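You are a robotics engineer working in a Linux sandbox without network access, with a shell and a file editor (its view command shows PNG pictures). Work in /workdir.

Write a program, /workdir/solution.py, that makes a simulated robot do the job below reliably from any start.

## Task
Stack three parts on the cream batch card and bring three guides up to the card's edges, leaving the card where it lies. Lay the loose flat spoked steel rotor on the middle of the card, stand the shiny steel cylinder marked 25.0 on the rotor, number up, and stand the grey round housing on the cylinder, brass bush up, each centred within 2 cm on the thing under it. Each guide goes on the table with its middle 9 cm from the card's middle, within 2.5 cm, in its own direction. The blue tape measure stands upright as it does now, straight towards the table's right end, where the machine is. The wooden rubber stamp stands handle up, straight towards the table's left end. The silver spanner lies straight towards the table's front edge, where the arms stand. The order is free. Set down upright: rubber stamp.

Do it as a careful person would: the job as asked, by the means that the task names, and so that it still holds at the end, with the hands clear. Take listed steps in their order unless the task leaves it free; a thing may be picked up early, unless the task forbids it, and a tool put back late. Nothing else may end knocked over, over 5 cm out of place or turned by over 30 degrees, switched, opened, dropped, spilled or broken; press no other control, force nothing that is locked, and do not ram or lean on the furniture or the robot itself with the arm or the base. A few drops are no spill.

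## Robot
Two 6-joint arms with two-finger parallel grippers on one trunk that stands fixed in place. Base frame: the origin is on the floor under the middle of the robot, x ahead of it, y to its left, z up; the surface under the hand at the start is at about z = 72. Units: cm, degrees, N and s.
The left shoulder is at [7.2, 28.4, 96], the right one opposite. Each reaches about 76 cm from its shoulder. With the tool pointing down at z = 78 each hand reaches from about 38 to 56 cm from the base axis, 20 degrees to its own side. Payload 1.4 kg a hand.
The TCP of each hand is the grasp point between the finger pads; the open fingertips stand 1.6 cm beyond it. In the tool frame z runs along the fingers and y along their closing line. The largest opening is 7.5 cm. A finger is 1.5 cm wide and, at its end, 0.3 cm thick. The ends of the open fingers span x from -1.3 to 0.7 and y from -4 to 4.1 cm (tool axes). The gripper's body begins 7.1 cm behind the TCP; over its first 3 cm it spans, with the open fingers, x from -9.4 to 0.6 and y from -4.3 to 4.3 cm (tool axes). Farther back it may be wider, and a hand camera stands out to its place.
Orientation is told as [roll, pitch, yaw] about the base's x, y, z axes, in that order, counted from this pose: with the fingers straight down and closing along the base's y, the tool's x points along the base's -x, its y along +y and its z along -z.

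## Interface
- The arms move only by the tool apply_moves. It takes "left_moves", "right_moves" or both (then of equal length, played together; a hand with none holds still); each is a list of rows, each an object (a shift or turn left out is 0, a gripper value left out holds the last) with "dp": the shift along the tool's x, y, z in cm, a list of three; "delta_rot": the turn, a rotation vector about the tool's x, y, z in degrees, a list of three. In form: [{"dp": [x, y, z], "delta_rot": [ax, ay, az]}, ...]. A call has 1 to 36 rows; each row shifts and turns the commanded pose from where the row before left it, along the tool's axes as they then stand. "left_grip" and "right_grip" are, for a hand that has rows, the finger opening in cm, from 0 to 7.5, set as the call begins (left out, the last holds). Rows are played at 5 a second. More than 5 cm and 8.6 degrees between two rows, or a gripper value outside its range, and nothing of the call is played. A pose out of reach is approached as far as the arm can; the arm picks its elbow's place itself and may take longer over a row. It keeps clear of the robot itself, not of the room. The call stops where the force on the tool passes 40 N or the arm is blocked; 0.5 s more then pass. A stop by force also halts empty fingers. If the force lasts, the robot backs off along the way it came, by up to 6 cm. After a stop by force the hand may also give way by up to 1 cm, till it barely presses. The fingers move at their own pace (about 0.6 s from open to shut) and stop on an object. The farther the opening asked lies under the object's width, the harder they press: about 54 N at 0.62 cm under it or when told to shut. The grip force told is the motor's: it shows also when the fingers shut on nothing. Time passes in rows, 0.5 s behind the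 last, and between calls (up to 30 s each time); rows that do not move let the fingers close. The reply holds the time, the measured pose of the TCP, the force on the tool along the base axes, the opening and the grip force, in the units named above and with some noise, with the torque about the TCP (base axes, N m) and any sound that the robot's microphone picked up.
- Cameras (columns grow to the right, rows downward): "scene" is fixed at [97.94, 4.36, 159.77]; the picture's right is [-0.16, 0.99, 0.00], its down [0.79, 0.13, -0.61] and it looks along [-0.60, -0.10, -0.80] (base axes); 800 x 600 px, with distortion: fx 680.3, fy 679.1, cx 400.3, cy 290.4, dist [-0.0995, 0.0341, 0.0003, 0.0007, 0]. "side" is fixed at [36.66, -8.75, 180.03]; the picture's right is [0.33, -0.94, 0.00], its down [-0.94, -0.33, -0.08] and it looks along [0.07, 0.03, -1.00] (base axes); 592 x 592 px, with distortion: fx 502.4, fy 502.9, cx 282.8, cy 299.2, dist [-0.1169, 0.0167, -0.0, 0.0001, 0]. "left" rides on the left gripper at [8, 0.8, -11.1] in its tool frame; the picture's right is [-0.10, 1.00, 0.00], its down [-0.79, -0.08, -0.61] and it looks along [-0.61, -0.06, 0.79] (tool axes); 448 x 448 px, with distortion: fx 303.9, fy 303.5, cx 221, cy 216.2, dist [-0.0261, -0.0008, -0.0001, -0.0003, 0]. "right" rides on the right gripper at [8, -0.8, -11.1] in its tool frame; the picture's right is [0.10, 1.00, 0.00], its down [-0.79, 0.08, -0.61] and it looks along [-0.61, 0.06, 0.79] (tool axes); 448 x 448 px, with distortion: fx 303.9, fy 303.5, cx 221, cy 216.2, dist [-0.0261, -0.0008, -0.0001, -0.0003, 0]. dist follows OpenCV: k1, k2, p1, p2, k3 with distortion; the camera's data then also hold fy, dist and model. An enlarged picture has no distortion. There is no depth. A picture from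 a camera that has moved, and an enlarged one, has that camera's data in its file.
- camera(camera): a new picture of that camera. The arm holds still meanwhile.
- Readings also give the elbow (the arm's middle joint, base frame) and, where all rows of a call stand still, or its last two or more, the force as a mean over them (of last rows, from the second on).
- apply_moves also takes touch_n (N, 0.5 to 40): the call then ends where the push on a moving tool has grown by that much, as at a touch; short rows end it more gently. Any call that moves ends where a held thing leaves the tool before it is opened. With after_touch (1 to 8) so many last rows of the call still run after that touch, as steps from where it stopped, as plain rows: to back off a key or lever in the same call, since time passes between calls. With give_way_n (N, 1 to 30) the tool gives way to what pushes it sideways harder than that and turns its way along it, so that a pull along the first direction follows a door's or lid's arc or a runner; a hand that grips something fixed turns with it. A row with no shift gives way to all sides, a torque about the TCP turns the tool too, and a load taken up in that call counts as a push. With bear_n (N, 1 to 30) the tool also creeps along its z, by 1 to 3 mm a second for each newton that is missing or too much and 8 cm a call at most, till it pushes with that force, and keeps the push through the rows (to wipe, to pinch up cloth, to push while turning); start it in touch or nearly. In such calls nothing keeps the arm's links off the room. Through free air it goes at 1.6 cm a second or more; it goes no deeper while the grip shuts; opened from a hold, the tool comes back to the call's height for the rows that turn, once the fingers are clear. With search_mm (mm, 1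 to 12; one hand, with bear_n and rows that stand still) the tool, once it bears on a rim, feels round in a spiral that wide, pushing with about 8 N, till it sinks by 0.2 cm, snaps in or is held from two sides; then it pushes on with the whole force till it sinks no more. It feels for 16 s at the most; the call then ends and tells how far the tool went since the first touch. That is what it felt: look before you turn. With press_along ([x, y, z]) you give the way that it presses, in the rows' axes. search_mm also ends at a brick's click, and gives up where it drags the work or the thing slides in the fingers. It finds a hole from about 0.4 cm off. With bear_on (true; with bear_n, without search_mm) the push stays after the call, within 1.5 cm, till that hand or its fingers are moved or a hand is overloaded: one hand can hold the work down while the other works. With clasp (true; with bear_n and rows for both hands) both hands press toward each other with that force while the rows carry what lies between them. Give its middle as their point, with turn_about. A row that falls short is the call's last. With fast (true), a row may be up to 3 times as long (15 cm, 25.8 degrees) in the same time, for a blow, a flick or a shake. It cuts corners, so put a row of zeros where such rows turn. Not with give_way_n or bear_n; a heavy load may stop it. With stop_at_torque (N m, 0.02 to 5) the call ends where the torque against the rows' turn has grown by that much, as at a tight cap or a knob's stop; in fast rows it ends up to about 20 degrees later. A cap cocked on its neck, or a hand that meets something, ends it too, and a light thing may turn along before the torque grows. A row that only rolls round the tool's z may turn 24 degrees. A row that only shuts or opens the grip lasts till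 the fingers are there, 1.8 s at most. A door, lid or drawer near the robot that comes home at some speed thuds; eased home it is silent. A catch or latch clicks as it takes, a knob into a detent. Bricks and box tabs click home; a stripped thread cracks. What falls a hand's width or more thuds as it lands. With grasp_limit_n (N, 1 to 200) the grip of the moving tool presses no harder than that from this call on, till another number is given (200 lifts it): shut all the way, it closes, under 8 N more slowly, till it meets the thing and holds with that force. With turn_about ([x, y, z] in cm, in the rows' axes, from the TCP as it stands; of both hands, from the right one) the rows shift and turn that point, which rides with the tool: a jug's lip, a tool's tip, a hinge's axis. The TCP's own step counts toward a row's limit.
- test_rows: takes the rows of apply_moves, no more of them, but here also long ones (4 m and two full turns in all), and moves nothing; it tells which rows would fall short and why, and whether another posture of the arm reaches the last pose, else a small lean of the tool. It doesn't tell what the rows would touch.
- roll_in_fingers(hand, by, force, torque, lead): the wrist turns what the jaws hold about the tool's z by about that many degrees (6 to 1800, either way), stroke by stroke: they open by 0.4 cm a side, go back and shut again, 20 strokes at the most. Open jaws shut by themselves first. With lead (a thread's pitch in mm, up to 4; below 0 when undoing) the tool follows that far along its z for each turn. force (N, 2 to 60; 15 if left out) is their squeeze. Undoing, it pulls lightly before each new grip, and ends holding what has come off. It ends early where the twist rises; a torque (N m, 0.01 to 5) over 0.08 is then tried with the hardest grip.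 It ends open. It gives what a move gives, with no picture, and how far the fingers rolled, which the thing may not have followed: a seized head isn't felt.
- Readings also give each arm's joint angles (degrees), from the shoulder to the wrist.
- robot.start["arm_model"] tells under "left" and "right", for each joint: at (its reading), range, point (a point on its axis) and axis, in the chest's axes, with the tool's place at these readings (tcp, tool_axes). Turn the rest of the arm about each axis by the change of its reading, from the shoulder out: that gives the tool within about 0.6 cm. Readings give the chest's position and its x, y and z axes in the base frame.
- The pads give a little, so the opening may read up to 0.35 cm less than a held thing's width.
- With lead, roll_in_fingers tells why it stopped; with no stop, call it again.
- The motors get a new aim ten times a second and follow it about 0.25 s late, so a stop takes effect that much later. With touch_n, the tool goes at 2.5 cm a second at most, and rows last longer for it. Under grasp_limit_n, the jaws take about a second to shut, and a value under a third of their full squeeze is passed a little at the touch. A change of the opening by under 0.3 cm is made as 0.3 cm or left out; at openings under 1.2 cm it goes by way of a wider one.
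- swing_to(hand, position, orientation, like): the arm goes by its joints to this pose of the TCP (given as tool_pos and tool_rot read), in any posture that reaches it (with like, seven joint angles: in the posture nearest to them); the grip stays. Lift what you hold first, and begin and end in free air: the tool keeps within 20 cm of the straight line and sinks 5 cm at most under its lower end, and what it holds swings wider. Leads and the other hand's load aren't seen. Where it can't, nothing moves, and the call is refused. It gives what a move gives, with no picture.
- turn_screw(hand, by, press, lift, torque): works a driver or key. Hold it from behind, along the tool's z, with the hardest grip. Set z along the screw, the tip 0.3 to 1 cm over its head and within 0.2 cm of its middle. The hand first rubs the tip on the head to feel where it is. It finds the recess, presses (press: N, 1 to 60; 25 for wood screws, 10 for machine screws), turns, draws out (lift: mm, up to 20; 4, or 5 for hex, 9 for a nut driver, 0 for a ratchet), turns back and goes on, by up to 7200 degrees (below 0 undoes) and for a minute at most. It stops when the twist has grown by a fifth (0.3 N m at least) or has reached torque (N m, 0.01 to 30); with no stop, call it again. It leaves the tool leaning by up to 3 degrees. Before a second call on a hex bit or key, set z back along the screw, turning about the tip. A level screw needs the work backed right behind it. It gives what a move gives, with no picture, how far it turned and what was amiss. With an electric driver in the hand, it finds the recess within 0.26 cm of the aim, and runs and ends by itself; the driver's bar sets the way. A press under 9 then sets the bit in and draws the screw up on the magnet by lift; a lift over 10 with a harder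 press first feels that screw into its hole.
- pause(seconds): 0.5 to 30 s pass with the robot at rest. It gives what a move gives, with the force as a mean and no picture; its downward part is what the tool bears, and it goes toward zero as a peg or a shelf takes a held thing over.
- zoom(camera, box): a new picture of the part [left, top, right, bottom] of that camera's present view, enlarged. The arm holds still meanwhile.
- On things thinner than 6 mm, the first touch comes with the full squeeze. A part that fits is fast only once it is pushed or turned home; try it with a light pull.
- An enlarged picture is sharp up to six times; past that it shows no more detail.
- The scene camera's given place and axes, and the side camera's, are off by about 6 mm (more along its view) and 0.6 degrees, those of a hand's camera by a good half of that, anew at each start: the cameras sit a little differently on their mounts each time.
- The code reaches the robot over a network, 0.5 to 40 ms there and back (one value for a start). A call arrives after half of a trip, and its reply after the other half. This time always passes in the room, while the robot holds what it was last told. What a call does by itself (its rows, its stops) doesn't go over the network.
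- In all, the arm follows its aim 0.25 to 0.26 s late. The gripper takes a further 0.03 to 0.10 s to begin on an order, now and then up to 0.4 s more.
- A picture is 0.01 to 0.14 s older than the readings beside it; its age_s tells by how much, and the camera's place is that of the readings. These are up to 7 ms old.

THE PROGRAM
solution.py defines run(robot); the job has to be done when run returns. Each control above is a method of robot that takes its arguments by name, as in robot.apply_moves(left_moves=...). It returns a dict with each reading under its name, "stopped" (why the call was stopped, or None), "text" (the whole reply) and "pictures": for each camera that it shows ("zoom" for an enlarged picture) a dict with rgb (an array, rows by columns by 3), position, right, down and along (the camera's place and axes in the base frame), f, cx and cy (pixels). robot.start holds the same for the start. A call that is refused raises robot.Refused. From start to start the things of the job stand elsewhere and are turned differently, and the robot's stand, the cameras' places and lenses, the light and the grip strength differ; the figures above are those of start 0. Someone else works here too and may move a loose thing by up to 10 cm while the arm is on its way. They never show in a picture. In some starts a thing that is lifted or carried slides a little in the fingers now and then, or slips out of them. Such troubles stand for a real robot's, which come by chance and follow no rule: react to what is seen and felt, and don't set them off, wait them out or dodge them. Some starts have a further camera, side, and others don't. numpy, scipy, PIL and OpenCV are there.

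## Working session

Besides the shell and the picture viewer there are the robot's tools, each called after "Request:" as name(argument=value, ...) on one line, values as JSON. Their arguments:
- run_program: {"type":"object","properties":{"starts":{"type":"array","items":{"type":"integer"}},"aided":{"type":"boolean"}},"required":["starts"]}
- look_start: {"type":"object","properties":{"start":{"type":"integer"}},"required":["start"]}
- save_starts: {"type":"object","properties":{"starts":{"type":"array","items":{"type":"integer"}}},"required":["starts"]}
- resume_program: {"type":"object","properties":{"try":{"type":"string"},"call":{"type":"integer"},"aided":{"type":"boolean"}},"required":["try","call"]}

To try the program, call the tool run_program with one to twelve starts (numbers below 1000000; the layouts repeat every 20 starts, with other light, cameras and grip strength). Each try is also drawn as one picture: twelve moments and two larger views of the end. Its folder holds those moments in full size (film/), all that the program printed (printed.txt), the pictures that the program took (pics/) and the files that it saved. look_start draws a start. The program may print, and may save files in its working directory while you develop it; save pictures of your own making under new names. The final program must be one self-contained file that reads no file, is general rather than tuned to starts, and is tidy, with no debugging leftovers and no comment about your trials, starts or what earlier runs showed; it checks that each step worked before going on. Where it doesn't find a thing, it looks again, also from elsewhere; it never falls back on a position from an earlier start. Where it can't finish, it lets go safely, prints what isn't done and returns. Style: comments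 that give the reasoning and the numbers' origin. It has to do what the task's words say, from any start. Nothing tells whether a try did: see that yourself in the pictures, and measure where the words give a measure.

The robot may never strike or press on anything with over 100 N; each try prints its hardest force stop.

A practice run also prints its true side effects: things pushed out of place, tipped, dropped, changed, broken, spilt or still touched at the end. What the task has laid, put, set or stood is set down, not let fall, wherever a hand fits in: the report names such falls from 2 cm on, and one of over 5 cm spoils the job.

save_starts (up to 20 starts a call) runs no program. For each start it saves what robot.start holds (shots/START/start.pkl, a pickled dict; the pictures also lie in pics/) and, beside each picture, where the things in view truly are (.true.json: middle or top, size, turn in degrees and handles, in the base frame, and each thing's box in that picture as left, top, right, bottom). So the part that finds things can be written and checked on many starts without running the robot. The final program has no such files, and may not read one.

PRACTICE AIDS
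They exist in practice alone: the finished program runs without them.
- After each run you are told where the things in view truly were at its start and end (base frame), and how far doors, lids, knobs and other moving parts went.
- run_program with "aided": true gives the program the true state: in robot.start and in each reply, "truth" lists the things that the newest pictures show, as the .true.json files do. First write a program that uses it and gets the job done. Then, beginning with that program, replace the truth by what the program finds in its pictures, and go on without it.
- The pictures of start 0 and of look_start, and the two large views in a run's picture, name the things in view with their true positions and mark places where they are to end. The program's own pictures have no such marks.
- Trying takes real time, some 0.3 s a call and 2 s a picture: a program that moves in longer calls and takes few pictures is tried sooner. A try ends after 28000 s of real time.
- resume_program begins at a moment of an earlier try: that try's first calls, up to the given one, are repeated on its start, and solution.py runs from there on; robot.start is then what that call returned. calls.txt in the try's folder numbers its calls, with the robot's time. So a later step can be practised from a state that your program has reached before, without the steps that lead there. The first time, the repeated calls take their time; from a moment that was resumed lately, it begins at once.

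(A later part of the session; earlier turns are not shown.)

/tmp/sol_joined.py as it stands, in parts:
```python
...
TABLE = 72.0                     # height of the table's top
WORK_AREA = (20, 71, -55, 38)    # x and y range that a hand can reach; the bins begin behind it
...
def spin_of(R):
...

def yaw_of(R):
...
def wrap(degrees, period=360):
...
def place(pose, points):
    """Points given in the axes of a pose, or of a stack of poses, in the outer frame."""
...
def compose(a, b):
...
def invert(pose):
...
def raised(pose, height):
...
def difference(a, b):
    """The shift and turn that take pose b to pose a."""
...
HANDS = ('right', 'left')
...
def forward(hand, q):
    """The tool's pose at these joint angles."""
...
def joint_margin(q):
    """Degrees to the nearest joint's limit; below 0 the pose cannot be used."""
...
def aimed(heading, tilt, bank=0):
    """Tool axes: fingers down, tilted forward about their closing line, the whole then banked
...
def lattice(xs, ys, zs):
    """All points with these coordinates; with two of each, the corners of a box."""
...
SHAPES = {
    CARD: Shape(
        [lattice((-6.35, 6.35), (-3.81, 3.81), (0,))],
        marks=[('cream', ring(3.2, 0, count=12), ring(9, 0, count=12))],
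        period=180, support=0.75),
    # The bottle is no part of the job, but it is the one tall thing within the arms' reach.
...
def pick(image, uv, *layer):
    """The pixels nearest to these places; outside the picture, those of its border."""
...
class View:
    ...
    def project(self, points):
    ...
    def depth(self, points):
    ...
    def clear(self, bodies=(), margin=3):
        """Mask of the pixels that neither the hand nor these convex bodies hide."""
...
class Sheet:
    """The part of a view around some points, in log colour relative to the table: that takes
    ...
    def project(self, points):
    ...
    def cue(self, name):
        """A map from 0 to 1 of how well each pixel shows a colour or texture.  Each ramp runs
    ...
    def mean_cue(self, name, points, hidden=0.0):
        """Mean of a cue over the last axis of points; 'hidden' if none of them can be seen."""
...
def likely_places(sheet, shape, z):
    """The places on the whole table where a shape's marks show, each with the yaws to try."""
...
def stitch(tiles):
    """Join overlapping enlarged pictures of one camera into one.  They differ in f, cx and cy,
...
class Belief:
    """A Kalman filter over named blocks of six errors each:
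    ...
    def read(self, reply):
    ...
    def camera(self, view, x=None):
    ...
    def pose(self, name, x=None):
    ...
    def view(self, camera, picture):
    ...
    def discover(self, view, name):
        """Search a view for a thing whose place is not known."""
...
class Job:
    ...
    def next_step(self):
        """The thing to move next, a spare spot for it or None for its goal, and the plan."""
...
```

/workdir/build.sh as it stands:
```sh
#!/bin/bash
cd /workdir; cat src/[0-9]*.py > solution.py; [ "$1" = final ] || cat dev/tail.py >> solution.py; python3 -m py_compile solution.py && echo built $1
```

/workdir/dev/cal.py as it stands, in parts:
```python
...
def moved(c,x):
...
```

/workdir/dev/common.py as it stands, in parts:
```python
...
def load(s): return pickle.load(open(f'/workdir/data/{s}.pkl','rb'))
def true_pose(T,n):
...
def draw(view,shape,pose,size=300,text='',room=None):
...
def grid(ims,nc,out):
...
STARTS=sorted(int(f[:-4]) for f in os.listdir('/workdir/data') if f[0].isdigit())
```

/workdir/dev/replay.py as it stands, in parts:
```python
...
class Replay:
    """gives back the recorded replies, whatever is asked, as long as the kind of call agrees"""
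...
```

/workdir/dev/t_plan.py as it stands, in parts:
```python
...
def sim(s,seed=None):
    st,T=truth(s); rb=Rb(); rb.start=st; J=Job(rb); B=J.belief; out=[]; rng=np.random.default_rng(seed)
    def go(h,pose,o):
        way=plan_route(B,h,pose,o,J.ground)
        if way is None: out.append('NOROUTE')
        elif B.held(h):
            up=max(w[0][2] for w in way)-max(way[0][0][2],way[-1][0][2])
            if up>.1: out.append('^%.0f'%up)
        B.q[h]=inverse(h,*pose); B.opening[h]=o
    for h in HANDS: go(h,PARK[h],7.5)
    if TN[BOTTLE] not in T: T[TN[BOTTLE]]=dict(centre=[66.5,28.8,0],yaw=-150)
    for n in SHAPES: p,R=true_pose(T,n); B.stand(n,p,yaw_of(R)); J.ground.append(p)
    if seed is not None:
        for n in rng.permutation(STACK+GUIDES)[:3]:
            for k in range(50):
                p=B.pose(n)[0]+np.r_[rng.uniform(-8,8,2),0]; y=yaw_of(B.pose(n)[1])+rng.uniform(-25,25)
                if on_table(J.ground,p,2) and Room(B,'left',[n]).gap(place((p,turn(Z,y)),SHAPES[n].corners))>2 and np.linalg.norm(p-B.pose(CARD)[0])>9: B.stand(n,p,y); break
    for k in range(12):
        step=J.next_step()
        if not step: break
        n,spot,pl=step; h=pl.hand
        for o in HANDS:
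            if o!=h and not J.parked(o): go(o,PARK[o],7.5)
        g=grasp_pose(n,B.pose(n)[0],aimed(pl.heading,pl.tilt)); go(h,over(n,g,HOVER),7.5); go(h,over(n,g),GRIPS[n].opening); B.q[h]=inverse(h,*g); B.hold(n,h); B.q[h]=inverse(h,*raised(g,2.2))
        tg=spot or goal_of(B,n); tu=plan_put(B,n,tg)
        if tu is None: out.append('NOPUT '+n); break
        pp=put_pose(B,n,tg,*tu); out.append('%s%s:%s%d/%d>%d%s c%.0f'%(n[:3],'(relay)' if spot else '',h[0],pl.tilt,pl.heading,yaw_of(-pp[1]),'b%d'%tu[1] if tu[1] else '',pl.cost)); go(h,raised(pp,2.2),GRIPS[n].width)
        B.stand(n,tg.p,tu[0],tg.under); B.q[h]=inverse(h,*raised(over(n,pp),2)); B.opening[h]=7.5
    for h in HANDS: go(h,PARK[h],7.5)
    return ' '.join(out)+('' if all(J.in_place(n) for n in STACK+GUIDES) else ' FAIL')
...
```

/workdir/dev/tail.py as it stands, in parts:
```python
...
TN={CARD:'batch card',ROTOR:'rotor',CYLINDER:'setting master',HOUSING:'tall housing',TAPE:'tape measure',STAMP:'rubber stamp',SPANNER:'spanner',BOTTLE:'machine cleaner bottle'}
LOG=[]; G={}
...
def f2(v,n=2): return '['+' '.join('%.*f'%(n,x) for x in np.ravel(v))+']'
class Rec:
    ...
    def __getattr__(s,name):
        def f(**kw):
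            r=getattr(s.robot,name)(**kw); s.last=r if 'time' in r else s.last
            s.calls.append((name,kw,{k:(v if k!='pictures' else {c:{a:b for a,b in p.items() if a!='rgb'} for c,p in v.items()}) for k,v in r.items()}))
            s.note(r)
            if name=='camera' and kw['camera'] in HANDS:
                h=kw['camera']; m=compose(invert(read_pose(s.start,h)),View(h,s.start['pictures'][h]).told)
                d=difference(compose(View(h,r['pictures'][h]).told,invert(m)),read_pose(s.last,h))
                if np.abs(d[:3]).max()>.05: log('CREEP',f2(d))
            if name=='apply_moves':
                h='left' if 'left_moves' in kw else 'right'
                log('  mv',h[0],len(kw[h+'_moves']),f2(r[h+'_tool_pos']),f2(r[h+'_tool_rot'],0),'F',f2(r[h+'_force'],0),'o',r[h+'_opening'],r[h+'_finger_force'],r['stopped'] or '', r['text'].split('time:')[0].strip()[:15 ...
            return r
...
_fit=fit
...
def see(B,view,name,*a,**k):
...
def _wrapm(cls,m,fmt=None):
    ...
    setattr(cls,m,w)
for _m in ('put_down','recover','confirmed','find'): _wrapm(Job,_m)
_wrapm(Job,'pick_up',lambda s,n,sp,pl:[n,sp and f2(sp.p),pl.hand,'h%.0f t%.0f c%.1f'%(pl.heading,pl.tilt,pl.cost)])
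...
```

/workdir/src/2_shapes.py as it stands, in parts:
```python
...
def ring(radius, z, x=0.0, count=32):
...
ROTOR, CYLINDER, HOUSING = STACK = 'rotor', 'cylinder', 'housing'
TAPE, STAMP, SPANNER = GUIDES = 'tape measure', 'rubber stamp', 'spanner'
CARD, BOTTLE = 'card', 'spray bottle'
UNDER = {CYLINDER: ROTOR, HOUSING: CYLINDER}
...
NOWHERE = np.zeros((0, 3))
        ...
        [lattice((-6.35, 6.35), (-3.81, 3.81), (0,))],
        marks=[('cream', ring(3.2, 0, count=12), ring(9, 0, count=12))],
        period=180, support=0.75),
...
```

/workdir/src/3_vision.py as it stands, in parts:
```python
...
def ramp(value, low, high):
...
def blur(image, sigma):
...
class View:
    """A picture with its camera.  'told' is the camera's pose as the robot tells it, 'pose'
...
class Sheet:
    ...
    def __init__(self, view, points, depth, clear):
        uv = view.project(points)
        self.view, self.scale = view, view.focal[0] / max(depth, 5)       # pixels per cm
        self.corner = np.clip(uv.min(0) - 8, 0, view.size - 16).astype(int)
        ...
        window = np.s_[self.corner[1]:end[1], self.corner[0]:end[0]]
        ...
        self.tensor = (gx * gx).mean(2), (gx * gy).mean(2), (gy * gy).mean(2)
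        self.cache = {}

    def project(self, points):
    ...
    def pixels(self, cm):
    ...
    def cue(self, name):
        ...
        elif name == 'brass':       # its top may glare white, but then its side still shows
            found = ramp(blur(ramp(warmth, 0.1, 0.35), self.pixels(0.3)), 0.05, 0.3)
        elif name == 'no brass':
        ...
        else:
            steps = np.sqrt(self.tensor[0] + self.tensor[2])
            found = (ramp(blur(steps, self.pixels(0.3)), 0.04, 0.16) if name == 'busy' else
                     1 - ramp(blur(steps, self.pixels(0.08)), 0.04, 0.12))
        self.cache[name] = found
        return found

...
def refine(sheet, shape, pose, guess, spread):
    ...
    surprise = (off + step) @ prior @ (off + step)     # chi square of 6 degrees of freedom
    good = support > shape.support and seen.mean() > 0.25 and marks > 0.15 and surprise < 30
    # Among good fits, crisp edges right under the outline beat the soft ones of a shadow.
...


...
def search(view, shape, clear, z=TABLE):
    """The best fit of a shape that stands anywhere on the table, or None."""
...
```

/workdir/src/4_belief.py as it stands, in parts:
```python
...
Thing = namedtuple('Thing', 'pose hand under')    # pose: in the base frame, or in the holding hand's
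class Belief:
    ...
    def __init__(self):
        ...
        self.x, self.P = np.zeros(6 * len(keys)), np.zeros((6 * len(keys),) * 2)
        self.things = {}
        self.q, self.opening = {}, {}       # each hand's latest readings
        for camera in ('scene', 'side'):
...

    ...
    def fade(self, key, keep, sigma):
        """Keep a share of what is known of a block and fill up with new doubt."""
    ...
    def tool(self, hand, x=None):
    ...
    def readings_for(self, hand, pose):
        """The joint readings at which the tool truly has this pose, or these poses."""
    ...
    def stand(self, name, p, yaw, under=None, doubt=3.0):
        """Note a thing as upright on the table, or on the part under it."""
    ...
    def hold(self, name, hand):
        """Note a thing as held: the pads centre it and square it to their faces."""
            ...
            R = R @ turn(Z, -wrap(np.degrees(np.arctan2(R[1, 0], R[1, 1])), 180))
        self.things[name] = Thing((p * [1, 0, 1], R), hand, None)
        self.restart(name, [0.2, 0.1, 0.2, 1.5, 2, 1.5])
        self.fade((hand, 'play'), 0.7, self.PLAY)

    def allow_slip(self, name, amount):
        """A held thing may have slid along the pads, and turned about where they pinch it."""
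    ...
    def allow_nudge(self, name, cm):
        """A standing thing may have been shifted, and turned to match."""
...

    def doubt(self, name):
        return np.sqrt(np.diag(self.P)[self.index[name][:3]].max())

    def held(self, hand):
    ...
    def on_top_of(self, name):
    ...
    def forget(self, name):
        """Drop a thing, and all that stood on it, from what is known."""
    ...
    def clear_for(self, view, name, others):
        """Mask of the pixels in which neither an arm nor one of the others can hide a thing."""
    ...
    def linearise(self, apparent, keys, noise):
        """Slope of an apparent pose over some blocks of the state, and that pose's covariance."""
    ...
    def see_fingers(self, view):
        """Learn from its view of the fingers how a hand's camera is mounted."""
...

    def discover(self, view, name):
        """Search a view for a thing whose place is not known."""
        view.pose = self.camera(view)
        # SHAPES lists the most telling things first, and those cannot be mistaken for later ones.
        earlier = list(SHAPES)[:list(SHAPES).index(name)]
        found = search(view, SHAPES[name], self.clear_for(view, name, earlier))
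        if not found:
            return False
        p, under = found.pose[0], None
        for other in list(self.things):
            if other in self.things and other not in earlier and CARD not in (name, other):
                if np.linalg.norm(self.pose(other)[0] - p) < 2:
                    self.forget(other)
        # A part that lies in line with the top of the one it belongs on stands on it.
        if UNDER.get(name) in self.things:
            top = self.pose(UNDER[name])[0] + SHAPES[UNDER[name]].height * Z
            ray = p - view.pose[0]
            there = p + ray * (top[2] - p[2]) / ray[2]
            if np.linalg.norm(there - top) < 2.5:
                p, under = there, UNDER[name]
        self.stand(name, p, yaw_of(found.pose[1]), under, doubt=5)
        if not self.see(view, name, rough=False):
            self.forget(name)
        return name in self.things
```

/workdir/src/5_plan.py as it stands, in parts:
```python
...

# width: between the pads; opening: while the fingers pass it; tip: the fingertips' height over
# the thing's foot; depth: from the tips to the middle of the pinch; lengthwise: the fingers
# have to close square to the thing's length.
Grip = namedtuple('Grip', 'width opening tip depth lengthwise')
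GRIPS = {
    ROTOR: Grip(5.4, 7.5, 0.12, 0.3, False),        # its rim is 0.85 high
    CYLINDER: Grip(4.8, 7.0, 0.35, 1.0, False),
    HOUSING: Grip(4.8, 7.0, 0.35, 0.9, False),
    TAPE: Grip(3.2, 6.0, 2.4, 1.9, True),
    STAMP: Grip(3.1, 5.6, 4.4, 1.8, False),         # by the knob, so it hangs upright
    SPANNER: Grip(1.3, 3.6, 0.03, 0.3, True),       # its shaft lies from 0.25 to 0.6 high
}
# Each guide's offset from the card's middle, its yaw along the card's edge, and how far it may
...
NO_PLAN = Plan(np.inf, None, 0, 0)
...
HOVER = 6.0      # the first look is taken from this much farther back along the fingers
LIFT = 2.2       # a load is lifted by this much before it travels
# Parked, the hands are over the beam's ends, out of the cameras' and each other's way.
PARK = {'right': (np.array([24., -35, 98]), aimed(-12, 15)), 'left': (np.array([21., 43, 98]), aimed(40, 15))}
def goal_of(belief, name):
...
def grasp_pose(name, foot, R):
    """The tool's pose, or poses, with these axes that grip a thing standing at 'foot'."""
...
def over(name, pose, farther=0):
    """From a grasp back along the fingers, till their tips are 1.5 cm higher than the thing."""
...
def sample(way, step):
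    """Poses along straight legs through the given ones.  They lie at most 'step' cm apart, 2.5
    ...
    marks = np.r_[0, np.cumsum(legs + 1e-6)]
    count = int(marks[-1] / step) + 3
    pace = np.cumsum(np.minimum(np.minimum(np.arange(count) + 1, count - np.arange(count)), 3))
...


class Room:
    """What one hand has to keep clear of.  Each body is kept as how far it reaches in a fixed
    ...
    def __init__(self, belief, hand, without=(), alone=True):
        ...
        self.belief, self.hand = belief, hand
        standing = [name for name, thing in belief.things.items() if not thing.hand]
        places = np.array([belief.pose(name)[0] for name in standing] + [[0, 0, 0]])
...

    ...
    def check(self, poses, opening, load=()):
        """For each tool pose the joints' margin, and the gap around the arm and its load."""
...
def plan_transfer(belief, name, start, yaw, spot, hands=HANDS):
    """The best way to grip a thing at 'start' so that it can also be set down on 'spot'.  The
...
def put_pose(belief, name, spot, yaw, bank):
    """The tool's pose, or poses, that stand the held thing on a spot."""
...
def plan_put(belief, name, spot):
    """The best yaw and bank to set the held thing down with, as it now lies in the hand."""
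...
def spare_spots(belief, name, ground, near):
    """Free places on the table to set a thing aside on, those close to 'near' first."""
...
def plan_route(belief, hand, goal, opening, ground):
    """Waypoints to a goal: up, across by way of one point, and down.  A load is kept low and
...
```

View /tmp/o.png

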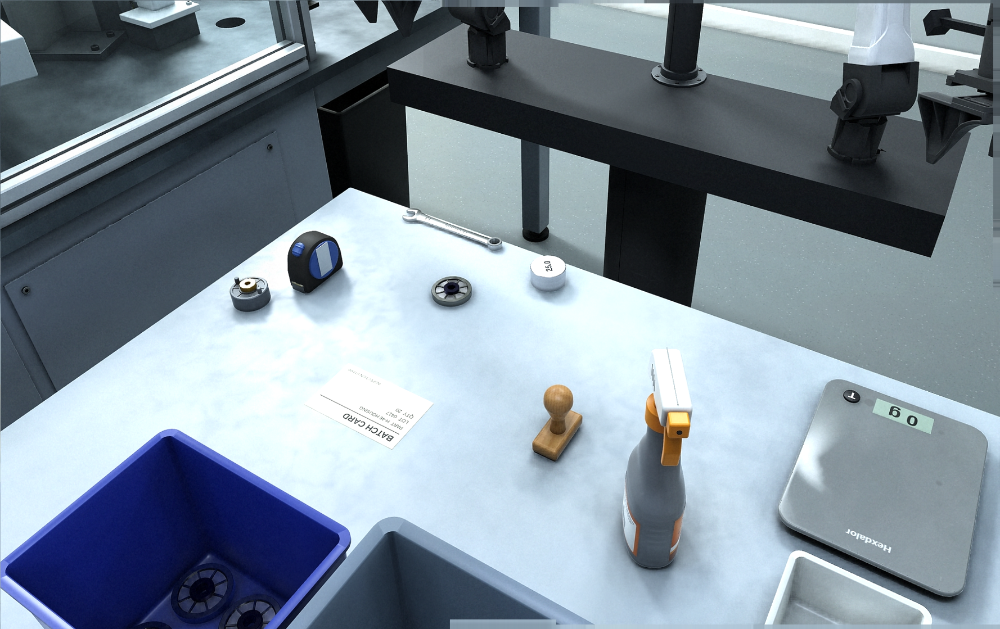

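```bash
cd /workdir/dev; python3 -c "
from replay import *
d='../runs/010_start3/pics/'
fs=sorted(glob.glob(d+'*zoom.png'))
ims=[cv2.resize(cv2.imread(f),(333,250),interpolation=cv2.INTER_AREA) for f in [d+'000_scene.png']+fs[:4]+fs[12:13]+fs[14:17]]
grid(ims,3,'/tmp/o.png')"
```

```text
(no output)
```

View /tmp/o.png

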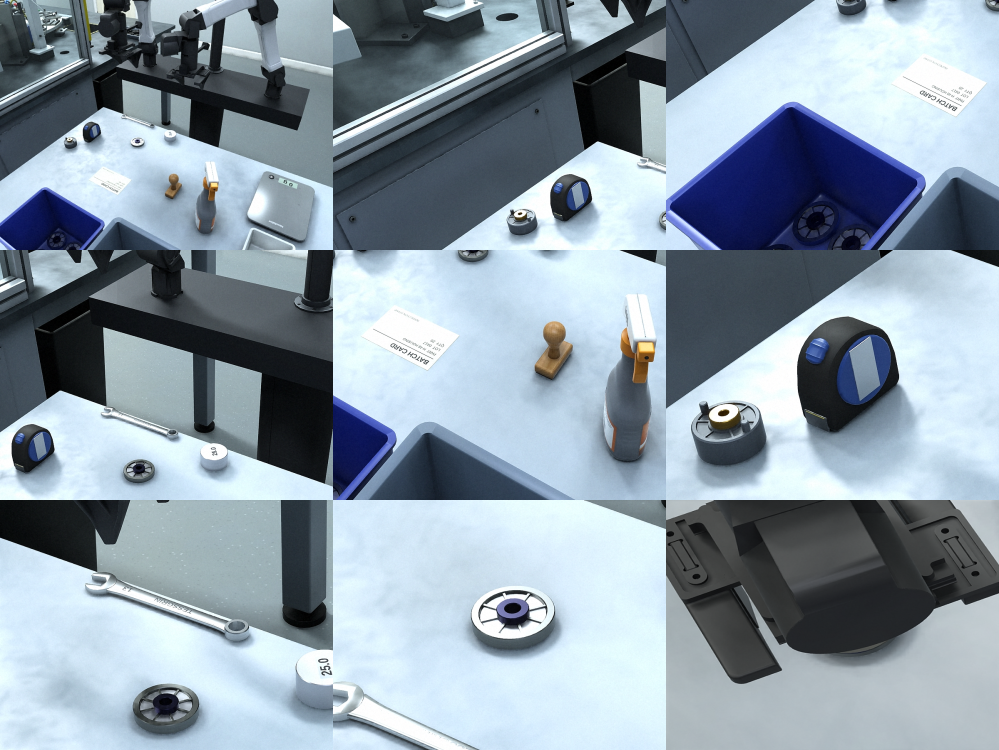

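```bash
cd /workdir/dev; cat > t_why.py <<'E'
from replay import *
def first_view(d,cam='scene'):
    R=Replay(d); tiles=[]; T={}
    for n,kw,r in R.calls[:40]:
        for t in r.get('truth') or []:
            if 'centre' in t and t['centre'][0]<73: T.setdefault(t['name'],t)
    for n,kw,r in R.calls:
        r=getattr(R,n)()
        if n=='zoom' and kw['camera']==cam: tiles.append(r['pictures']['zoom'])
        elif tiles: break
        elif n=='apply_moves': last=r
    B=Belief(); B.read(last); return B,B.view(cam,stitch(tiles)),T
def why(B,v,T,names):
    ims=[]
    for n in SHAPES:
        if n not in names: B.discover(v,n)
    errs=[B.pose(n)[0]-true_pose(T,n)[0] for n in B.things if TN[n] in T]; e=np.median(errs,0)*[1,1,0]; v.pose=B.camera(v)
    for n in names:
        p,R=true_pose(T,n); sh=SHAPES[n]; clear=v.clear()
        f=common._fit(v,sh,(p+e,R),np.diag([.6,.6,.15,1,1,3])**2,clear)
        x0,x1,y0,y1=WORK_AREA; room=lattice(np.arange(x0-6,x1+7,3),np.arange(y0-6,y1+7,3),(TABLE,TABLE+sh.height)); room=room[pick(clear,v.project(room))]
        S=Sheet(v,room,np.percentile(v.depth(room),35),clear); L=likely_places(S,sh,TABLE); dist=[np.linalg.norm(q-f.pose[0]) for q,_ in L]
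        print(n,'s%.2f m%.2f'%(f.support,f.marks),f.good,[(m[0],round(float(S.mean_cue(m[0],place(f.pose,m[1]))),2),round(float(S.mean_cue(m[0],place(f.pose,m[2]))),2)) for m in sh.marks],'likely',len(L),'nearest',(int(np.argmin(dist)),round(min(dist),1)) if L else None)
        ims.append(draw(v,sh,f.pose,330,n)); c=S.cue(sh.marks[0][0]); ims.append(cv2.resize(np.uint8(np.dstack([c]*3)*255),(500,330)))
    cv2.imwrite('/tmp/o.png',np.vstack([np.hstack(ims[i:i+2]) for i in range(0,len(ims),2)]))
if __name__=='__main__':
    G['rec']=type('R',(),dict(calls=[],last={'time':0},truth={}))
    why(*first_view(sys.argv[1],sys.argv[2]),sys.argv[3:])
E
python3 t_why.py ../runs/010_start3 scene card cylinder
```

```text
card s0.82 m0.63 True [('cream', 0.96, 0.5)] likely 5 nearest (4, np.float64(1.9))
cylinder s0.91 m0.42 True [('busy', 0.85, 0.16), ('plain', 0.99, 0.0), ('no brass', 0.41, 0.0)] likely 90 nearest (66, np.float64(0.1))
```

View /tmp/o.png

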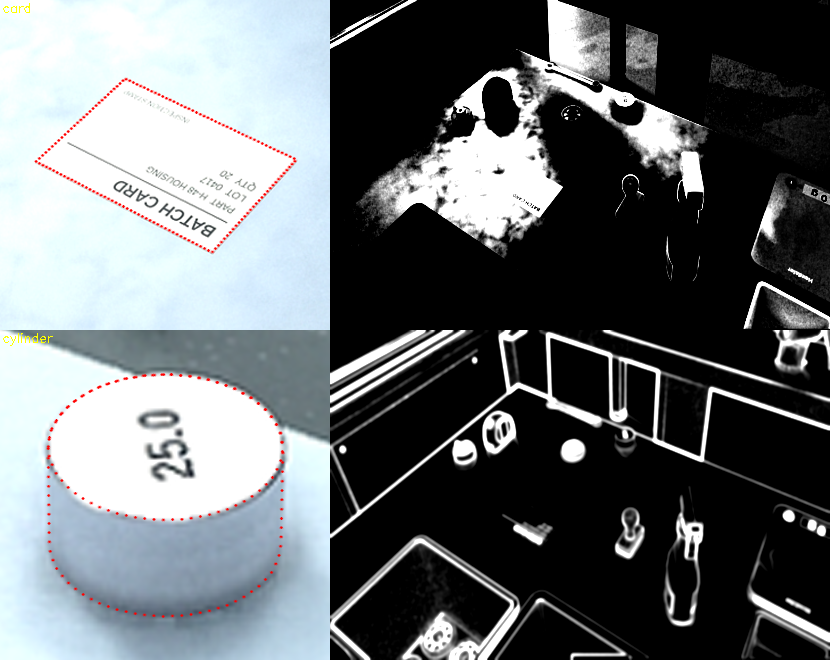

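```bash
cd /workdir; cat > src/6_job.py <<'E'


# ---------------------------------------------------------------- moving

class Setback(Exception):
    """A step did not go as it should; the job takes stock and tries again."""


class Arm:
    """Moves one hand to true poses.  Each joint is a spring with friction: it sags under a
    load and stays a dead band behind its command.  So the command leads by both."""

    # Measured as the gap between command and reading: N m per radian, and degrees.
    STIFFNESS = np.array([80, 80, 80, 10, 10, 10])
    BAND = np.array([0.11, 0.2, 0.38, 0.3, 0.3, 0.26])

    def __init__(self, robot, belief, hand):
        self.robot, self.belief, self.hand = robot, belief, hand
        self.command = belief.q[hand]       # the commanded pose, as joint angles
        self.lead = np.zeros(6)             # what it was last meant to lead the joints by

    def give(self, q):
        """For each joint: the lead that bears 1 N at the tool, the dead band, and the way up."""
        rise = forward(self.hand, q + np.eye(6))[0][:, 2] - forward(self.hand, q)[0][2]     # cm a degree
        lever = np.degrees(rise) / 100
        # The shoulder's friction grows with its load, by 1.2 degrees a metre of reach.
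        band = self.BAND + 1.2 * np.abs(lever) * (np.arange(6) == 1)
        return np.degrees(lever / self.STIFFNESS), band, np.clip(lever / 0.05, -1, 1)

    def play(self, commands, opening=None):
        """Send these commands, one a row, and a still row so that the hand comes to rest."""
        rows, before = [], self.command
        for command in commands:
            change = difference(forward(self.hand, command), forward(self.hand, before))
            parts = int(np.linalg.norm(change.reshape(2, 3) / [[4.5], [8]], axis=1).max()) + 1      # a row's limits
            poses = list(zip(*forward(self.hand, np.linspace(before, command, parts + 1))))
            steps = [compose(invert(a), b) for a, b in zip(poses, poses[1:])]
            rows += [{'dp': p.tolist(), 'delta_rot': spin_of(R).tolist()} for p, R in steps]
            before = command
        rows.append({})
        grip = {} if opening is None else {self.hand + '_grip': opening}
        for i in range(0, len(rows), 36):
            reply = self.robot.apply_moves(**{self.hand + '_moves': rows[i:i + 36]}, **grip)
            self.belief.read(reply)
            if reply['stopped']:
                break
        # A stop puts the command where the hand is.
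        self.command = self.belief.q[self.hand] if reply['stopped'] else before
        name = self.belief.held(self.hand)
        if name and self.belief.opening[self.hand] < GRIPS[name].width - 0.9:
            self.belief.forget(name)
            raise Setback(f'the {name} has slipped out of the fingers')
        if reply['stopped']:
            raise Setback(f'the {self.hand} arm has {reply["stopped"]}')

    def move(self, way, step=1.0, opening=None):
        """Go along straight legs through these poses, 'step' cm a row."""
        belief = self.belief
        q, name = belief.q[self.hand], belief.held(self.hand)
        aims = belief.readings_for(self.hand, sample([belief.tool(self.hand), *way], step))
        if joint_margin(aims).min() < min(-6, joint_margin(q) - 1):
            raise Setback(f'the {self.hand} hand cannot reach where it has to go')
        # 'side' is the edge of its band that each joint is at; it changes within 0.1 degrees.
        side, commands = np.clip((aims[2] - q) / 0.1, -1, 1), []
        for before, aim in zip([q, q, *aims], [q, *aims]):
            sag, band, _ = self.give(aim)
            side = np.clip(side + (aim - before) / 0.1, -1, 1)
            self.lead = (GRIPS[name].weight if name else 0) * sag + side * band
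            commands.append(aim + self.lead)
        # The slack is taken up first, so that all joints start together.
        self.play([(self.command + commands[0]) / 2, *commands], opening)

    def miss(self, pose):
        """How far the hand is from a pose, 15 degrees counting as 1 cm."""
        return np.linalg.norm(difference(self.belief.tool(self.hand), pose) / [1, 1, 1, 15, 15, 15])

    def trust_readings(self, pose):
        """A hand that ends well off its aim in free air shows that the command is not where it
        is thought to be, as may be after a stop."""
        if self.miss(pose) > 0.7:
            self.command = self.belief.q[self.hand] + self.lead

    def settle(self, pose, within):
        """Go to a pose nearby, and mend what friction leaves of the way."""
        aim = pose[0]
        for _ in range(3):
            if self.miss(pose) > within:
                self.move([(aim, pose[1])], 0.6)
                aim = aim + 0.5 * (pose[0] - self.belief.tool(self.hand)[0])
                if self.miss(pose) > 1.5:
                    raise Setback(f'something holds the {self.hand} hand back')

    def lean(self, force, side):
        """Push straight up with this force, or down, with friction taken up to that side."""
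        q = self.belief.q[self.hand]
        sag, band, up = self.give(q)
        self.play(np.linspace(self.command, q + force * sag + side * up * band, 5)[1:])

    def touch_down(self):
        """Lean down with 1.5 N till the hand stays put; in free air that sinks it 0.3 cm or more."""
        top = height = self.belief.tool(self.hand)[0][2]
        while top - height < 3:
            self.lean(-1.5, -1)
            before, height = height, self.belief.tool(self.hand)[0][2]
            if before - height < 0.12:
                return
        raise Setback(f'the {self.hand} hand meets nothing to rest on')

    def grip(self, opening):
        """Work the fingers with the arm at ease, so that it neither jumps nor drags their tips."""
        self.lean(0, 0.5)
        self.play([self.command] * 3, opening)


# ---------------------------------------------------------------- the job

# Lookouts for the hands' cameras (y, heading, tilt), high enough to clear anything on the table.
LOOKOUTS = {'right': [(-30, 0, 0), (-14, 15, 15), (-32, -10, 25)], 'left': [(22, -5, 25), (10, -20, 0)]}
# Nearer than this to its goal a thing counts as in place: about half of what the task allows,
# and for the cylinder well within the rotor's raised hub, which alone carries it.
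IN_PLACE = {ROTOR: 1.0, CYLINDER: 0.6, HOUSING: 0.9, TAPE: 1.3, STAMP: 1.3, SPANNER: 1.3}


class Job:
    def __init__(self, robot):
        self.robot, self.belief = robot, Belief()
        self.belief.read(robot.start)
        self.arms = {hand: Arm(robot, self.belief, hand) for hand in HANDS}
        self.fixed = [camera for camera in ('scene', 'side') if camera in robot.start['pictures']]
        self.mounted = set()      # hands whose camera has been squared with their fingers
        self.ground = []          # places where things have stood, so there is table
        self.lost = set()         # things that the last search has not found
        self.suspect = set()      # things that a look has missed, or that may have been knocked
        self.tries = 0            # attempts at setting down what is held now

    # ---- looking

    def snap(self, hand):
        return self.belief.view(hand, self.robot.camera(camera=hand)['pictures'][hand])

    def enlarged(self, camera, points):
        """A fixed camera's view of some points, enlarged at least twice; None if out of sight."""
        whole = View(camera, self.robot.start['pictures'][camera])
        uv = whole.project(points)
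        low, high = np.clip(uv.min(0), 0, whole.size), np.clip(uv.max(0), 0, whole.size)
        if (high - low).min() < 40:
            return None
        counts = np.ceil((high - low) / (0.45 * whole.size)).astype(int)
        size = (high - low + 30 * (counts - 1)) / counts          # tiles overlap by 30 pixels
        corners = [low + (size - 30) * cell for cell in np.ndindex(*counts)]
        tiles = [self.robot.zoom(camera=camera, box=[int(n) for n in (*c, *(c + size))]) for c in corners]
        return self.belief.view(camera, stitch([tile['pictures']['zoom'] for tile in tiles]))

    def see_all(self, view, first=None, within=np.inf):
        """Fit the known things to a view, the near ones first; what was seen of each."""
        belief = self.belief
        distance = {name: np.linalg.norm(belief.pose(name)[0] - view.pose[0]) for name in belief.things}
        names = sorted(distance, key=lambda name: (name != first, distance[name]))
        seen = {name: belief.see(view, name) for name in names if distance[name] < within and name != BOTTLE}
        self.suspect |= {name for name in seen if seen[name] is False}
        self.suspect -= {name for name in seen if seen[name]}
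        return seen

    def look(self, hand, first=None):
        belief, view = self.belief, self.snap(hand)
        if hand not in self.mounted and not belief.held(hand) and belief.see_fingers(view):
            self.mounted.add(hand)
            view = belief.view(hand, view.picture)
        return self.see_all(view, first, 45)

    def look_from_afar(self, name):
        """Fit a thing to the fixed cameras' pictures, till one of them has seen it."""
        box, verdict = place(self.belief.pose(name), SHAPES[name].box), None
        for camera in self.fixed:
            view = self.enlarged(camera, np.vstack([box + d for d in lattice((-5, 5), (-5, 5), (0,))]))
            seen = view and self.belief.see(view, name)
            if seen:
                self.suspect.discard(name)
                return True
            verdict = verdict if seen is None else False
        return verdict

    def check_suspects(self):
        """Forget those that are not where they were.  Of a stack only the top shows well."""
        belief = self.belief
        for name in [*reversed(STACK), *GUIDES]:
            if name in self.suspect and name in belief.standing() and not belief.on_top_of(name):
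                belief.allow_nudge(name, 0.5)
                if self.look_from_afar(name) is False:
                    belief.forget(name)
        # The card's edges are faint, so it takes a sighting elsewhere to count as moved.
        if CARD in self.suspect and CARD in belief.things and not self.look_from_afar(CARD):
            belief.discover(self.whole_table(self.fixed[0]), CARD)
        self.suspect.clear()

    def whole_table(self, camera):
        x0, x1, y0, y1 = WORK_AREA
        return self.enlarged(camera, lattice(np.linspace(x0 - 3, x1 + 5, 5), np.linspace(y0 - 3, y1 + 3, 5),
                                             (TABLE, TABLE + SHAPES[BOTTLE].height)))

    def wide_views(self):
        """Views of the table, at rising cost: as the arms stand, with them parked, and from the
        hands' lookouts.  A hand that holds something stays where it is."""
        free = [hand for hand in HANDS if not self.belief.held(hand)]
        if not all(self.parked(hand) for hand in free):
            if self.belief.things:
                yield self.whole_table(self.fixed[0])
            self.park(*free)
        for camera in self.fixed:
            yield self.whole_table(camera)
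        for hand in free if free == list(HANDS) else ():
            for y, heading, tilt in LOOKOUTS[hand]:
                self.travel(hand, (np.array([32., y, 99]), aimed(heading, tilt)), 7.5)
                yield self.snap(hand)
            self.park(hand)

    def find_missing(self):
        """Search for the things that are not known, till all are found or no view is left."""
        belief = self.belief
        for view in filter(None, self.wide_views()):
            self.see_all(view)          # known things show how this camera is off
            for name in SHAPES:
                if name not in belief.things and belief.discover(view, name):
                    self.ground.append(belief.pose(name)[0])
            if set(SHAPES) - self.lost <= set(belief.things):
                break
        self.lost = set(SHAPES) - set(belief.things)

    # ---- getting about

    def travel(self, hand, goal, opening=None):
        belief, arm = self.belief, self.arms[hand]
        way = plan_route(belief, hand, goal, max(opening or 0, belief.opening[hand]), self.ground)
        if way is None:
            raise Setback(f'there is no clear way for the {hand} hand')
        arm.move(way[1:], 2 if belief.held(hand) else 3, opening)
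        arm.trust_readings(goal)

    def parked(self, hand):
        return self.arms[hand].miss(PARK[hand]) < 4

    def park(self, *hands):
        for hand in hands:
            if not self.parked(hand):
                self.travel(hand, PARK[hand])

    def back_off(self, hand):
        """Bring a load clear of what is under it, or an empty hand above all six things."""
        belief, name = self.belief, self.belief.held(hand)
        p, R = belief.tool(hand)
        rise = TABLE + LIFT - belief.pose(name)[0][2] if name else TABLE + 11.5 - p[2]
        if rise > 0.5:
            room = Room(belief, hand, [thing for thing in SHAPES if thing != BOTTLE])
            ends = p + rise * np.array([Z, R[:, 2] / R[2, 2]])
            margin, gap = room.check((ends, np.array([R, R])), belief.opening[hand])
            self.arms[hand].move([(ends[np.minimum(np.minimum(margin, gap), 2).argmax()], R)])

    # ---- one thing from here to there

    def sight(self, hand, name, nudge):
        """Make sure that a standing thing is where it is thought to be.  A fixed camera's word
        will do if the hand's errors are known well enough."""
        belief = self.belief
        belief.allow_nudge(name, nudge)
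        if not (self.look(hand, name).get(name) or self.look_from_afar(name) and belief.doubt(name, hand) < 0.45):
            belief.forget(name)
            raise Setback(f'the {name} is not where it was')

    def pick_up(self, name, spot, plan):
        belief, hand, arm, grip = self.belief, plan.hand, self.arms[plan.hand], GRIPS[name]

        def grasp():
            p, R = belief.pose(name)
            square = wrap(yaw_of(R) - plan.heading, 180) if grip.lengthwise else 0
            return grasp_pose(name, p, aimed(plan.heading + square, plan.tilt))

        self.park(*(other for other in HANDS if other != hand))
        self.travel(hand, over(name, grasp(), HOVER), 7.5)
        # The fixed cameras go first: unlike the hand's, they cannot take a thing that somebody
        # has moved for an error of the arm.
        belief.allow_nudge(name, 0.3)
        if self.look_from_afar(name) is False:
            belief.allow_nudge(name, 2)
        self.sight(hand, name, 0.12 * SHAPES[name].radius)
        p, R = belief.pose(name)
        plan = plan_transfer(belief, name, p, yaw_of(R), spot or goal_of(belief, name), [hand])
        if plan is NO_PLAN:
            raise Setback(f'seen from near, the {name} cannot be taken this way')
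        self.travel(hand, over(name, grasp()), grip.opening)
        self.sight(hand, name, 0.2)
        arm.settle(over(name, grasp()), 0.4)
        arm.settle(raised(grasp(), 0.4), 0.5)
        belief.allow_nudge(name, 0.1)
        self.look(hand, name)
        if grip.tip:
            arm.settle(grasp(), 0.2)
        else:       # a flat thing is taken with the fingertips on the table
            arm.settle(raised(grasp(), 0.15), 0.2)
            arm.touch_down()
        arm.grip(0)
        if abs(belief.opening[hand] - grip.width) > 0.6:
            arm.grip(grip.opening)
            belief.forget(name)
            raise Setback(f'the fingers have missed the {name}')
        belief.hold(name, hand)
        self.tries = 0
        arm.move([raised(belief.tool(hand), LIFT)], 0.6)

    def look_at_load(self, hand, name, slip):
        self.belief.allow_slip(name, slip)
        self.look(hand, name)
        if self.belief.doubt(name, hand) > 0.35:
            self.look_from_afar(name)

    def put_down(self, name, spot):
        """Set the held thing down on a spare spot or, with None, in its place."""
        belief, hand = self.belief, self.belief.things[name].hand
        self.tries += 1

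        def target():
            return spot or goal_of(belief, name)

        self.look_at_load(hand, name, 0.7)
        turned = plan_put(belief, name, target())
        if turned is None:
            raise Setback(f'the {name} cannot be set down in its place')
        self.travel(hand, raised(put_pose(belief, name, target(), *turned), LIFT))
        for slip, height, within in ((1, 1.3, 0.4), (0.3, 0.5, 0.2), (0.2, 0.1, 0.15)):
            self.look_at_load(hand, name, slip)
            support = target().under or CARD
            if not spot and support in self.suspect and self.look_from_afar(support) is False and self.tries < 2:
                raise Setback(f'the {support} is not where it was')
            self.arms[hand].settle(raised(put_pose(belief, name, target(), *turned), height), within)
        self.let_go(hand, target().under)
        self.sight(hand, name, 0)

    def let_go(self, hand, under=None):
        """Lower the load till it stands, open the fingers and draw them out."""
        belief, arm, name = self.belief, self.arms[hand], self.belief.held(hand)
        arm.touch_down()
        p, R = belief.pose(name)
        belief.stand(name, p, yaw_of(R), under, doubt=0.6)
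        arm.grip(min(GRIPS[name].width + 1.6, 7.5))
        belief.fade((hand, 'play'), 0.7, belief.PLAY)
        arm.move([over(name, belief.tool(hand), 1.5)], 0.7)

    # ---- what to do next

    def in_place(self, name):
        belief, under = self.belief, UNDER.get(name)
        if CARD not in belief.things or name not in belief.standing() or belief.things[name].under != under:
            return False
        offset = np.linalg.norm((belief.pose(name)[0] - goal_of(belief, name).p)[:2])
        return offset < IN_PLACE[name] and (not under or self.in_place(under))

    def waiting(self):
        """The things whose turn it could be: the stack's next part, and any guide."""
        names = [name for name in STACK if not self.in_place(name)][:1]
        names += [name for name in GUIDES if not self.in_place(name)]
        return [name for name in names if name in self.belief.things and CARD in self.belief.things]

    def next_move(self):
        """The thing to move next, a spare spot for it or None for its place, and the plan."""
        belief, options = self.belief, []
        for name in self.waiting():
            if not belief.on_top_of(name):
                p, R = belief.pose(name)
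                plan = plan_transfer(belief, name, p, yaw_of(R), goal_of(belief, name))
                if plan.cost < 8:
                    return name, None, plan
                options.append((plan.cost, name, None, plan))
        # No easy way is left.  A stop on the way allows another tilt or hand, and frees a place.
        for name in self.waiting():
            goal, top = goal_of(belief, name), name
            while belief.on_top_of(top):
                top = belief.on_top_of(top)
            p, R = belief.pose(top)
            for spot in spare_spots(belief, top, self.ground, (p + goal.p) / 2)[:6]:
                plan = plan_transfer(belief, top, p, yaw_of(R), spot)
                if plan is not NO_PLAN:
                    onward = plan_transfer(belief, top, spot.p, spot.yaw or 0, goal).cost if top == name else 0
                    options.append((5 + plan.cost + min(onward, 50), top, spot, plan))
        cost, *move = min(options, key=lambda option: option[0], default=(np.inf,))
        return move if cost < np.inf else None

    def unload(self, hand):
        """Set down what a setback has left in a hand: in its place, aside, or straight down."""
        belief, name = self.belief, self.belief.held(hand)
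        spots = [None] if self.tries < 2 and name in self.waiting() else []
        spots += spare_spots(belief, name, self.ground, belief.pose(name)[0])[:12] if self.tries < 4 else []
        for spot in spots:
            if plan_put(belief, name, spot or goal_of(belief, name)):
                return self.put_down(name, spot)
        self.let_go(hand)
        belief.forget(name)

    def step(self):
        """Do the next thing that is due; False if there is none."""
        belief = self.belief
        self.check_suspects()
        if set(SHAPES) - self.lost - set(belief.things):
            self.find_missing()
        for hand in HANDS:
            if belief.held(hand):
                self.unload(hand)
                return True
        move = self.next_move()
        if move:
            name, spot, plan = move
            self.pick_up(name, spot, plan)
            self.put_down(name, spot)
            return True
        # The end is looked at with the hands away.  What was hidden before may show now.
        if all(self.parked(hand) for hand in HANDS):
            return False
        self.park(*HANDS)
        self.suspect, self.lost = set(belief.things), self.lost & {BOTTLE}
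        return True

    def run(self):
        belief, troubled = self.belief, False
        for hand in HANDS:
            if belief.see_fingers(belief.view(hand, self.robot.start['pictures'][hand])):
                self.mounted.add(hand)
        for left in range(40, 0, -1):        # eight steps are needed; the rest is for setbacks
            try:
                if troubled:
                    troubled, self.suspect = False, set(belief.things)
                    for hand in HANDS:
                        self.back_off(hand)
                if left <= 4:
                    for hand in filter(belief.held, HANDS):
                        self.tries = max(self.tries, 6 - left)
                        self.unload(hand)
                    self.park(*HANDS)
                if left <= 4 or not self.step():
                    break
            except (Setback, self.robot.Refused) as setback:
                print('Setback:', setback)
                troubled = True
        undone = [name for name in STACK + GUIDES if not self.in_place(name)]
        print('Not in place: ' + ', '.join(undone) if undone else 'All six things are in place.')


def run(robot):
    Job(robot).run()
E
python3 - <<'E'
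def sub(p,*pairs):
    s=open(p).read()
    for a,b in zip(pairs[::2],pairs[1::2]):
        assert a in s,(p,a); s=s.replace(a,b)
    open(p,'w').write(s)
sub('src/5_plan.py',
'''# width: between the pads; opening: while the fingers pass it; tip: the fingertips' height over
# the thing's foot; depth: from the tips to the middle of the pinch; lengthwise: the fingers
# have to close square to the thing's length.
Grip = namedtuple('Grip', 'width opening tip depth lengthwise')
GRIPS = {
    ROTOR: Grip(5.4, 7.5, 0.12, 0.3, False),        # its rim is 0.85 high
    CYLINDER: Grip(4.8, 7.0, 0.35, 1.0, False),
    HOUSING: Grip(4.8, 7.0, 0.35, 0.9, False),
    TAPE: Grip(3.2, 6.0, 2.4, 1.9, True),
    STAMP: Grip(3.1, 5.6, 4.4, 1.8, False),         # by the knob, so it hangs upright
    SPANNER: Grip(1.3, 3.6, 0.03, 0.3, True),       # its shaft lies from 0.25 to 0.6 high
}''','''# width: between the pads; opening: while the fingers pass it; tip: the fingertips' height over
# the thing's foot; depth: from the tips to the middle of the pinch; lengthwise: the fingers
# have to close square to the thing's length; weight: as the arm's sag shows it.
Grip = namedtuple('Grip', 'width opening tip depth lengthwise weight')
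GRIPS = {
    ROTOR: Grip(5.4, 7.5, 0, 0.4, False, 1.1),          # its rim is only 0.85 high
    CYLINDER: Grip(4.8, 7.0, 0.35, 1.0, False, 3.3),
    HOUSING: Grip(4.8, 7.0, 0.35, 0.9, False, 0.6),
    TAPE: Grip(3.2, 6.0, 2.4, 1.9, True, 2.5),
    STAMP: Grip(3.1, 5.6, 4.4, 1.8, False, 0.4),        # by the knob, so it hangs upright
    SPANNER: Grip(1.3, 3.6, 0, 0.35, True, 0.7),        # its shaft lies from 0.25 to 0.6 high
}''',
"LIFT = 2.2 ","LIFT = 2.0 ",
"count = int(marks[-1] / step) + 3","count = max(int(marks[-1] / step) + 3, 5)       # under a second the arm would overshoot",
"standing = [name for name, thing in belief.things.items() if not thing.hand]","standing = belief.standing()")
s=open('src/4_belief.py').read()
s=s[:s.index('    def discover(')]+'''    def discover(self, view, name):
        """Search a view for a thing, and note it where it is found."""
        view.pose = self.camera(view)
        # SHAPES lists the most telling things first, and those cannot be mistaken for later ones.
        # Nor can a thing be mistaken that has been in a hand.
        order = list(SHAPES)
        sure = [other for other in self.things if other != name
                and (order.index(other) < order.index(name) or other in self.carried or name == CARD)]
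        base = UNDER.get(name) if name in self.carried and UNDER.get(name) in self.standing() else None
        found = search(view, SHAPES[name], self.clear_for(view, name, set(sure) - {base}))
        if not found:
            return False
        p, under = found.pose[0], None
        # A part that lies in line with the top of the one it belongs on stands on it.
        if base:
            top, ray = self.pose(base)[0] + SHAPES[base].height * Z, p - view.pose[0]
            there = p + ray * (top[2] - p[2]) / ray[2]
            if np.linalg.norm(there - top) < 2.5 and found.marks > 0.5:
                p, under = there, base
        rivals = [other for other in self.standing() if not under and CARD not in (name, other)
                  and np.linalg.norm(self.pose(other)[0] - p) < 2.5]
        if set(rivals) & set(sure):
            return False
        for other in rivals:
            self.forget(other)
        self.stand(name, p, yaw_of(found.pose[1]), under, doubt=5)
        if not self.see(view, name, rough=False) and name != CARD:
            self.forget(name)
        return name in self.things
'''
open('src/4_belief.py','w').write(s)
sub('src/4_belief.py',
"        self.things = {}\n","        self.things, self.carried = {}, set()\n",
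"        self.things[name] = Thing((p * [1, 0, 1], R), hand, None)\n","        self.things[name] = Thing((p * [1, 0, 1], R), hand, None)\n        self.carried.add(name)\n",
'''    def doubt(self, name):
        return np.sqrt(np.diag(self.P)[self.index[name][:3]].max())
''','''    def doubt(self, name, hand):
        """The spread of a thing's place as a hand would meet it."""
        spread = self.linearise(lambda x: compose(invert(self.tool(hand, x)), self.pose(name, x)),
                                [name, (hand, 'joints'), (hand, 'play')], np.zeros(6))[2]
        return np.sqrt(np.diag(spread)[:3].max())

    def standing(self):
        return [name for name, thing in self.things.items() if not thing.hand]
''')
sub('src/3_vision.py',
'''            found = ramp(blur(ramp(warmth, 0.1, 0.35), self.pixels(0.3)), 0.05, 0.3)''',
'''            found = ramp(blur(ramp(warmth, 0.1, 0.35) * ramp(-blue, 0, 0.2), self.pixels(0.3)), 0.05, 0.3)''',
'''        else:
            steps = np.sqrt(self.tensor[0] + self.tensor[2])
            found = (ramp(blur(steps, self.pixels(0.3)), 0.04, 0.16) if name == 'busy' else
                     1 - ramp(blur(steps, self.pixels(0.08)), 0.04, 0.12))
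''','''        elif name == 'busy':
            found = ramp(blur(self.steps, self.pixels(0.3)), 0.04, 0.16)
        elif name == 'plain':
            found = 1 - ramp(blur(self.steps, self.pixels(0.08)), 0.04, 0.12)
        else:       # print: some strokes within a few cm
            box = (int(5 * self.scale) + 1,) * 2
            found = ramp(cv2.blur(ramp(self.steps, 0.04, 0.1), box), 0.01, 0.08)
''',
"        self.cache = {}\n","        self.steps, self.cache = np.sqrt(self.tensor[0] + self.tensor[2]), {}\n",
"    good = support > shape.support and seen.mean() > 0.25 and marks > 0.15 and surprise < 30",
"    good = support > shape.support and (marks > 0.15 or support > 0.9) and seen.mean() > 0.25 and surprise < 30")
sub('src/2_shapes.py',
"marks=[('cream', ring(3.2, 0, count=12), ring(9, 0, count=12))],","marks=[('cream', ring(3.2, 0, count=12), ring(9, 0, count=12)), ('print', ring(2, 0, count=8), NOWHERE)],")
sub('dev/tail.py',"for _m in ('put_down','recover','confirmed','find'): _wrapm(Job,_m)","for _m in ('put_down','unload','find_missing','let_go'): _wrapm(Job,_m)\n_wrapm(Arm,'touch_down')\n_mv=Arm.move\ndef _move(s,way,*a,**k):\n    _mv(s,way,*a,**k); LOG[-1]+=' miss'+f2(s.belief.tool(s.hand)[0]-way[-1][0])\nArm.move=_move",
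"if np.abs(d[:3]).max()>.05:","if np.abs(d[:3]).max()>.15:")
sub('dev/t_plan.py','J.next_step()','J.next_move()')
E
cat > dev/sub.py <<'E'
def sub(p,*pairs):
    s=open(p).read()
    for a,b in zip(pairs[::2],pairs[1::2]):
        assert a in s,(p,a); s=s.replace(a,b)
    open(p,'w').write(s)
E
cat > dev/t_find.py <<'E'
# the first wide view(s) of every recorded start: what does discover make of them?
from t_why import *
G['rec']=type('R',(),dict(calls=[],last={'time':0},truth={}))
def views(cam):
    for s in STARTS:
        d=load(s)
        if cam+'_tiles' in d:
            B=Belief(); B.read(d['r']); yield str(s),B,B.view(cam,stitch(d[cam+'_tiles'])),d['T']
    seen=set()
    for d in sorted(glob.glob('../runs/*/rec.pkl')):
        d=d[:-8]; s=d.split('start')[-1]
        if s in seen: continue
        st,c=pickle.load(open(d+'/rec.pkl','rb'))
        if 'truth' in st and len(c)>15 and any(k[0]=='zoom' and k[1]['camera']==cam for k in c[:10]): seen.add(s); yield (d[8:],*first_view(d,cam))
cam,k,m=sys.argv[1],int(sys.argv[2]),int(sys.argv[3]); only=sys.argv[4:]
for i,(s,B,v,T) in enumerate(views(cam)):
    if i%m!=k or only and s not in only: continue
    out=[]
    for n in SHAPES: B.discover(v,n)
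    E={n:B.pose(n)[0]-true_pose(T,n)[0] for n in B.things if TN[n] in T}; e=np.median(list(E.values()),0) if E else 0
    for n in SHAPES:
        if n not in B.things: out.append('MISS '+n)
        elif n in E and np.linalg.norm(E[n]-e)>1.3: out.append('OFF %s %.1f'%(n,np.linalg.norm(E[n]-e)))
    print(s,*out,end='; ',flush=True)
E
./build.sh; cd dev;  export OMP_NUM_THREADS=1 OPENBLAS_NUM_THREADS=1; (timeout 570 python3 t_find.py scene 0 2 > /tmp/a.txt 2>&1 &  timeout 570 python3 t_find.py scene 1 2 > /tmp/b.txt 2>&1; wait); cat /tmp/a.txt /tmp/b.txt
```

```text
built
20; 22; 24; 26; 28; 30 MISS spray bottle; 32; 35; 38; 009_start1; 010_start11; 010_start3 MISS card; 21; 23; 25; 27; 29; 31; 33; 36; 39; 010_start0; 010_start2; 
```

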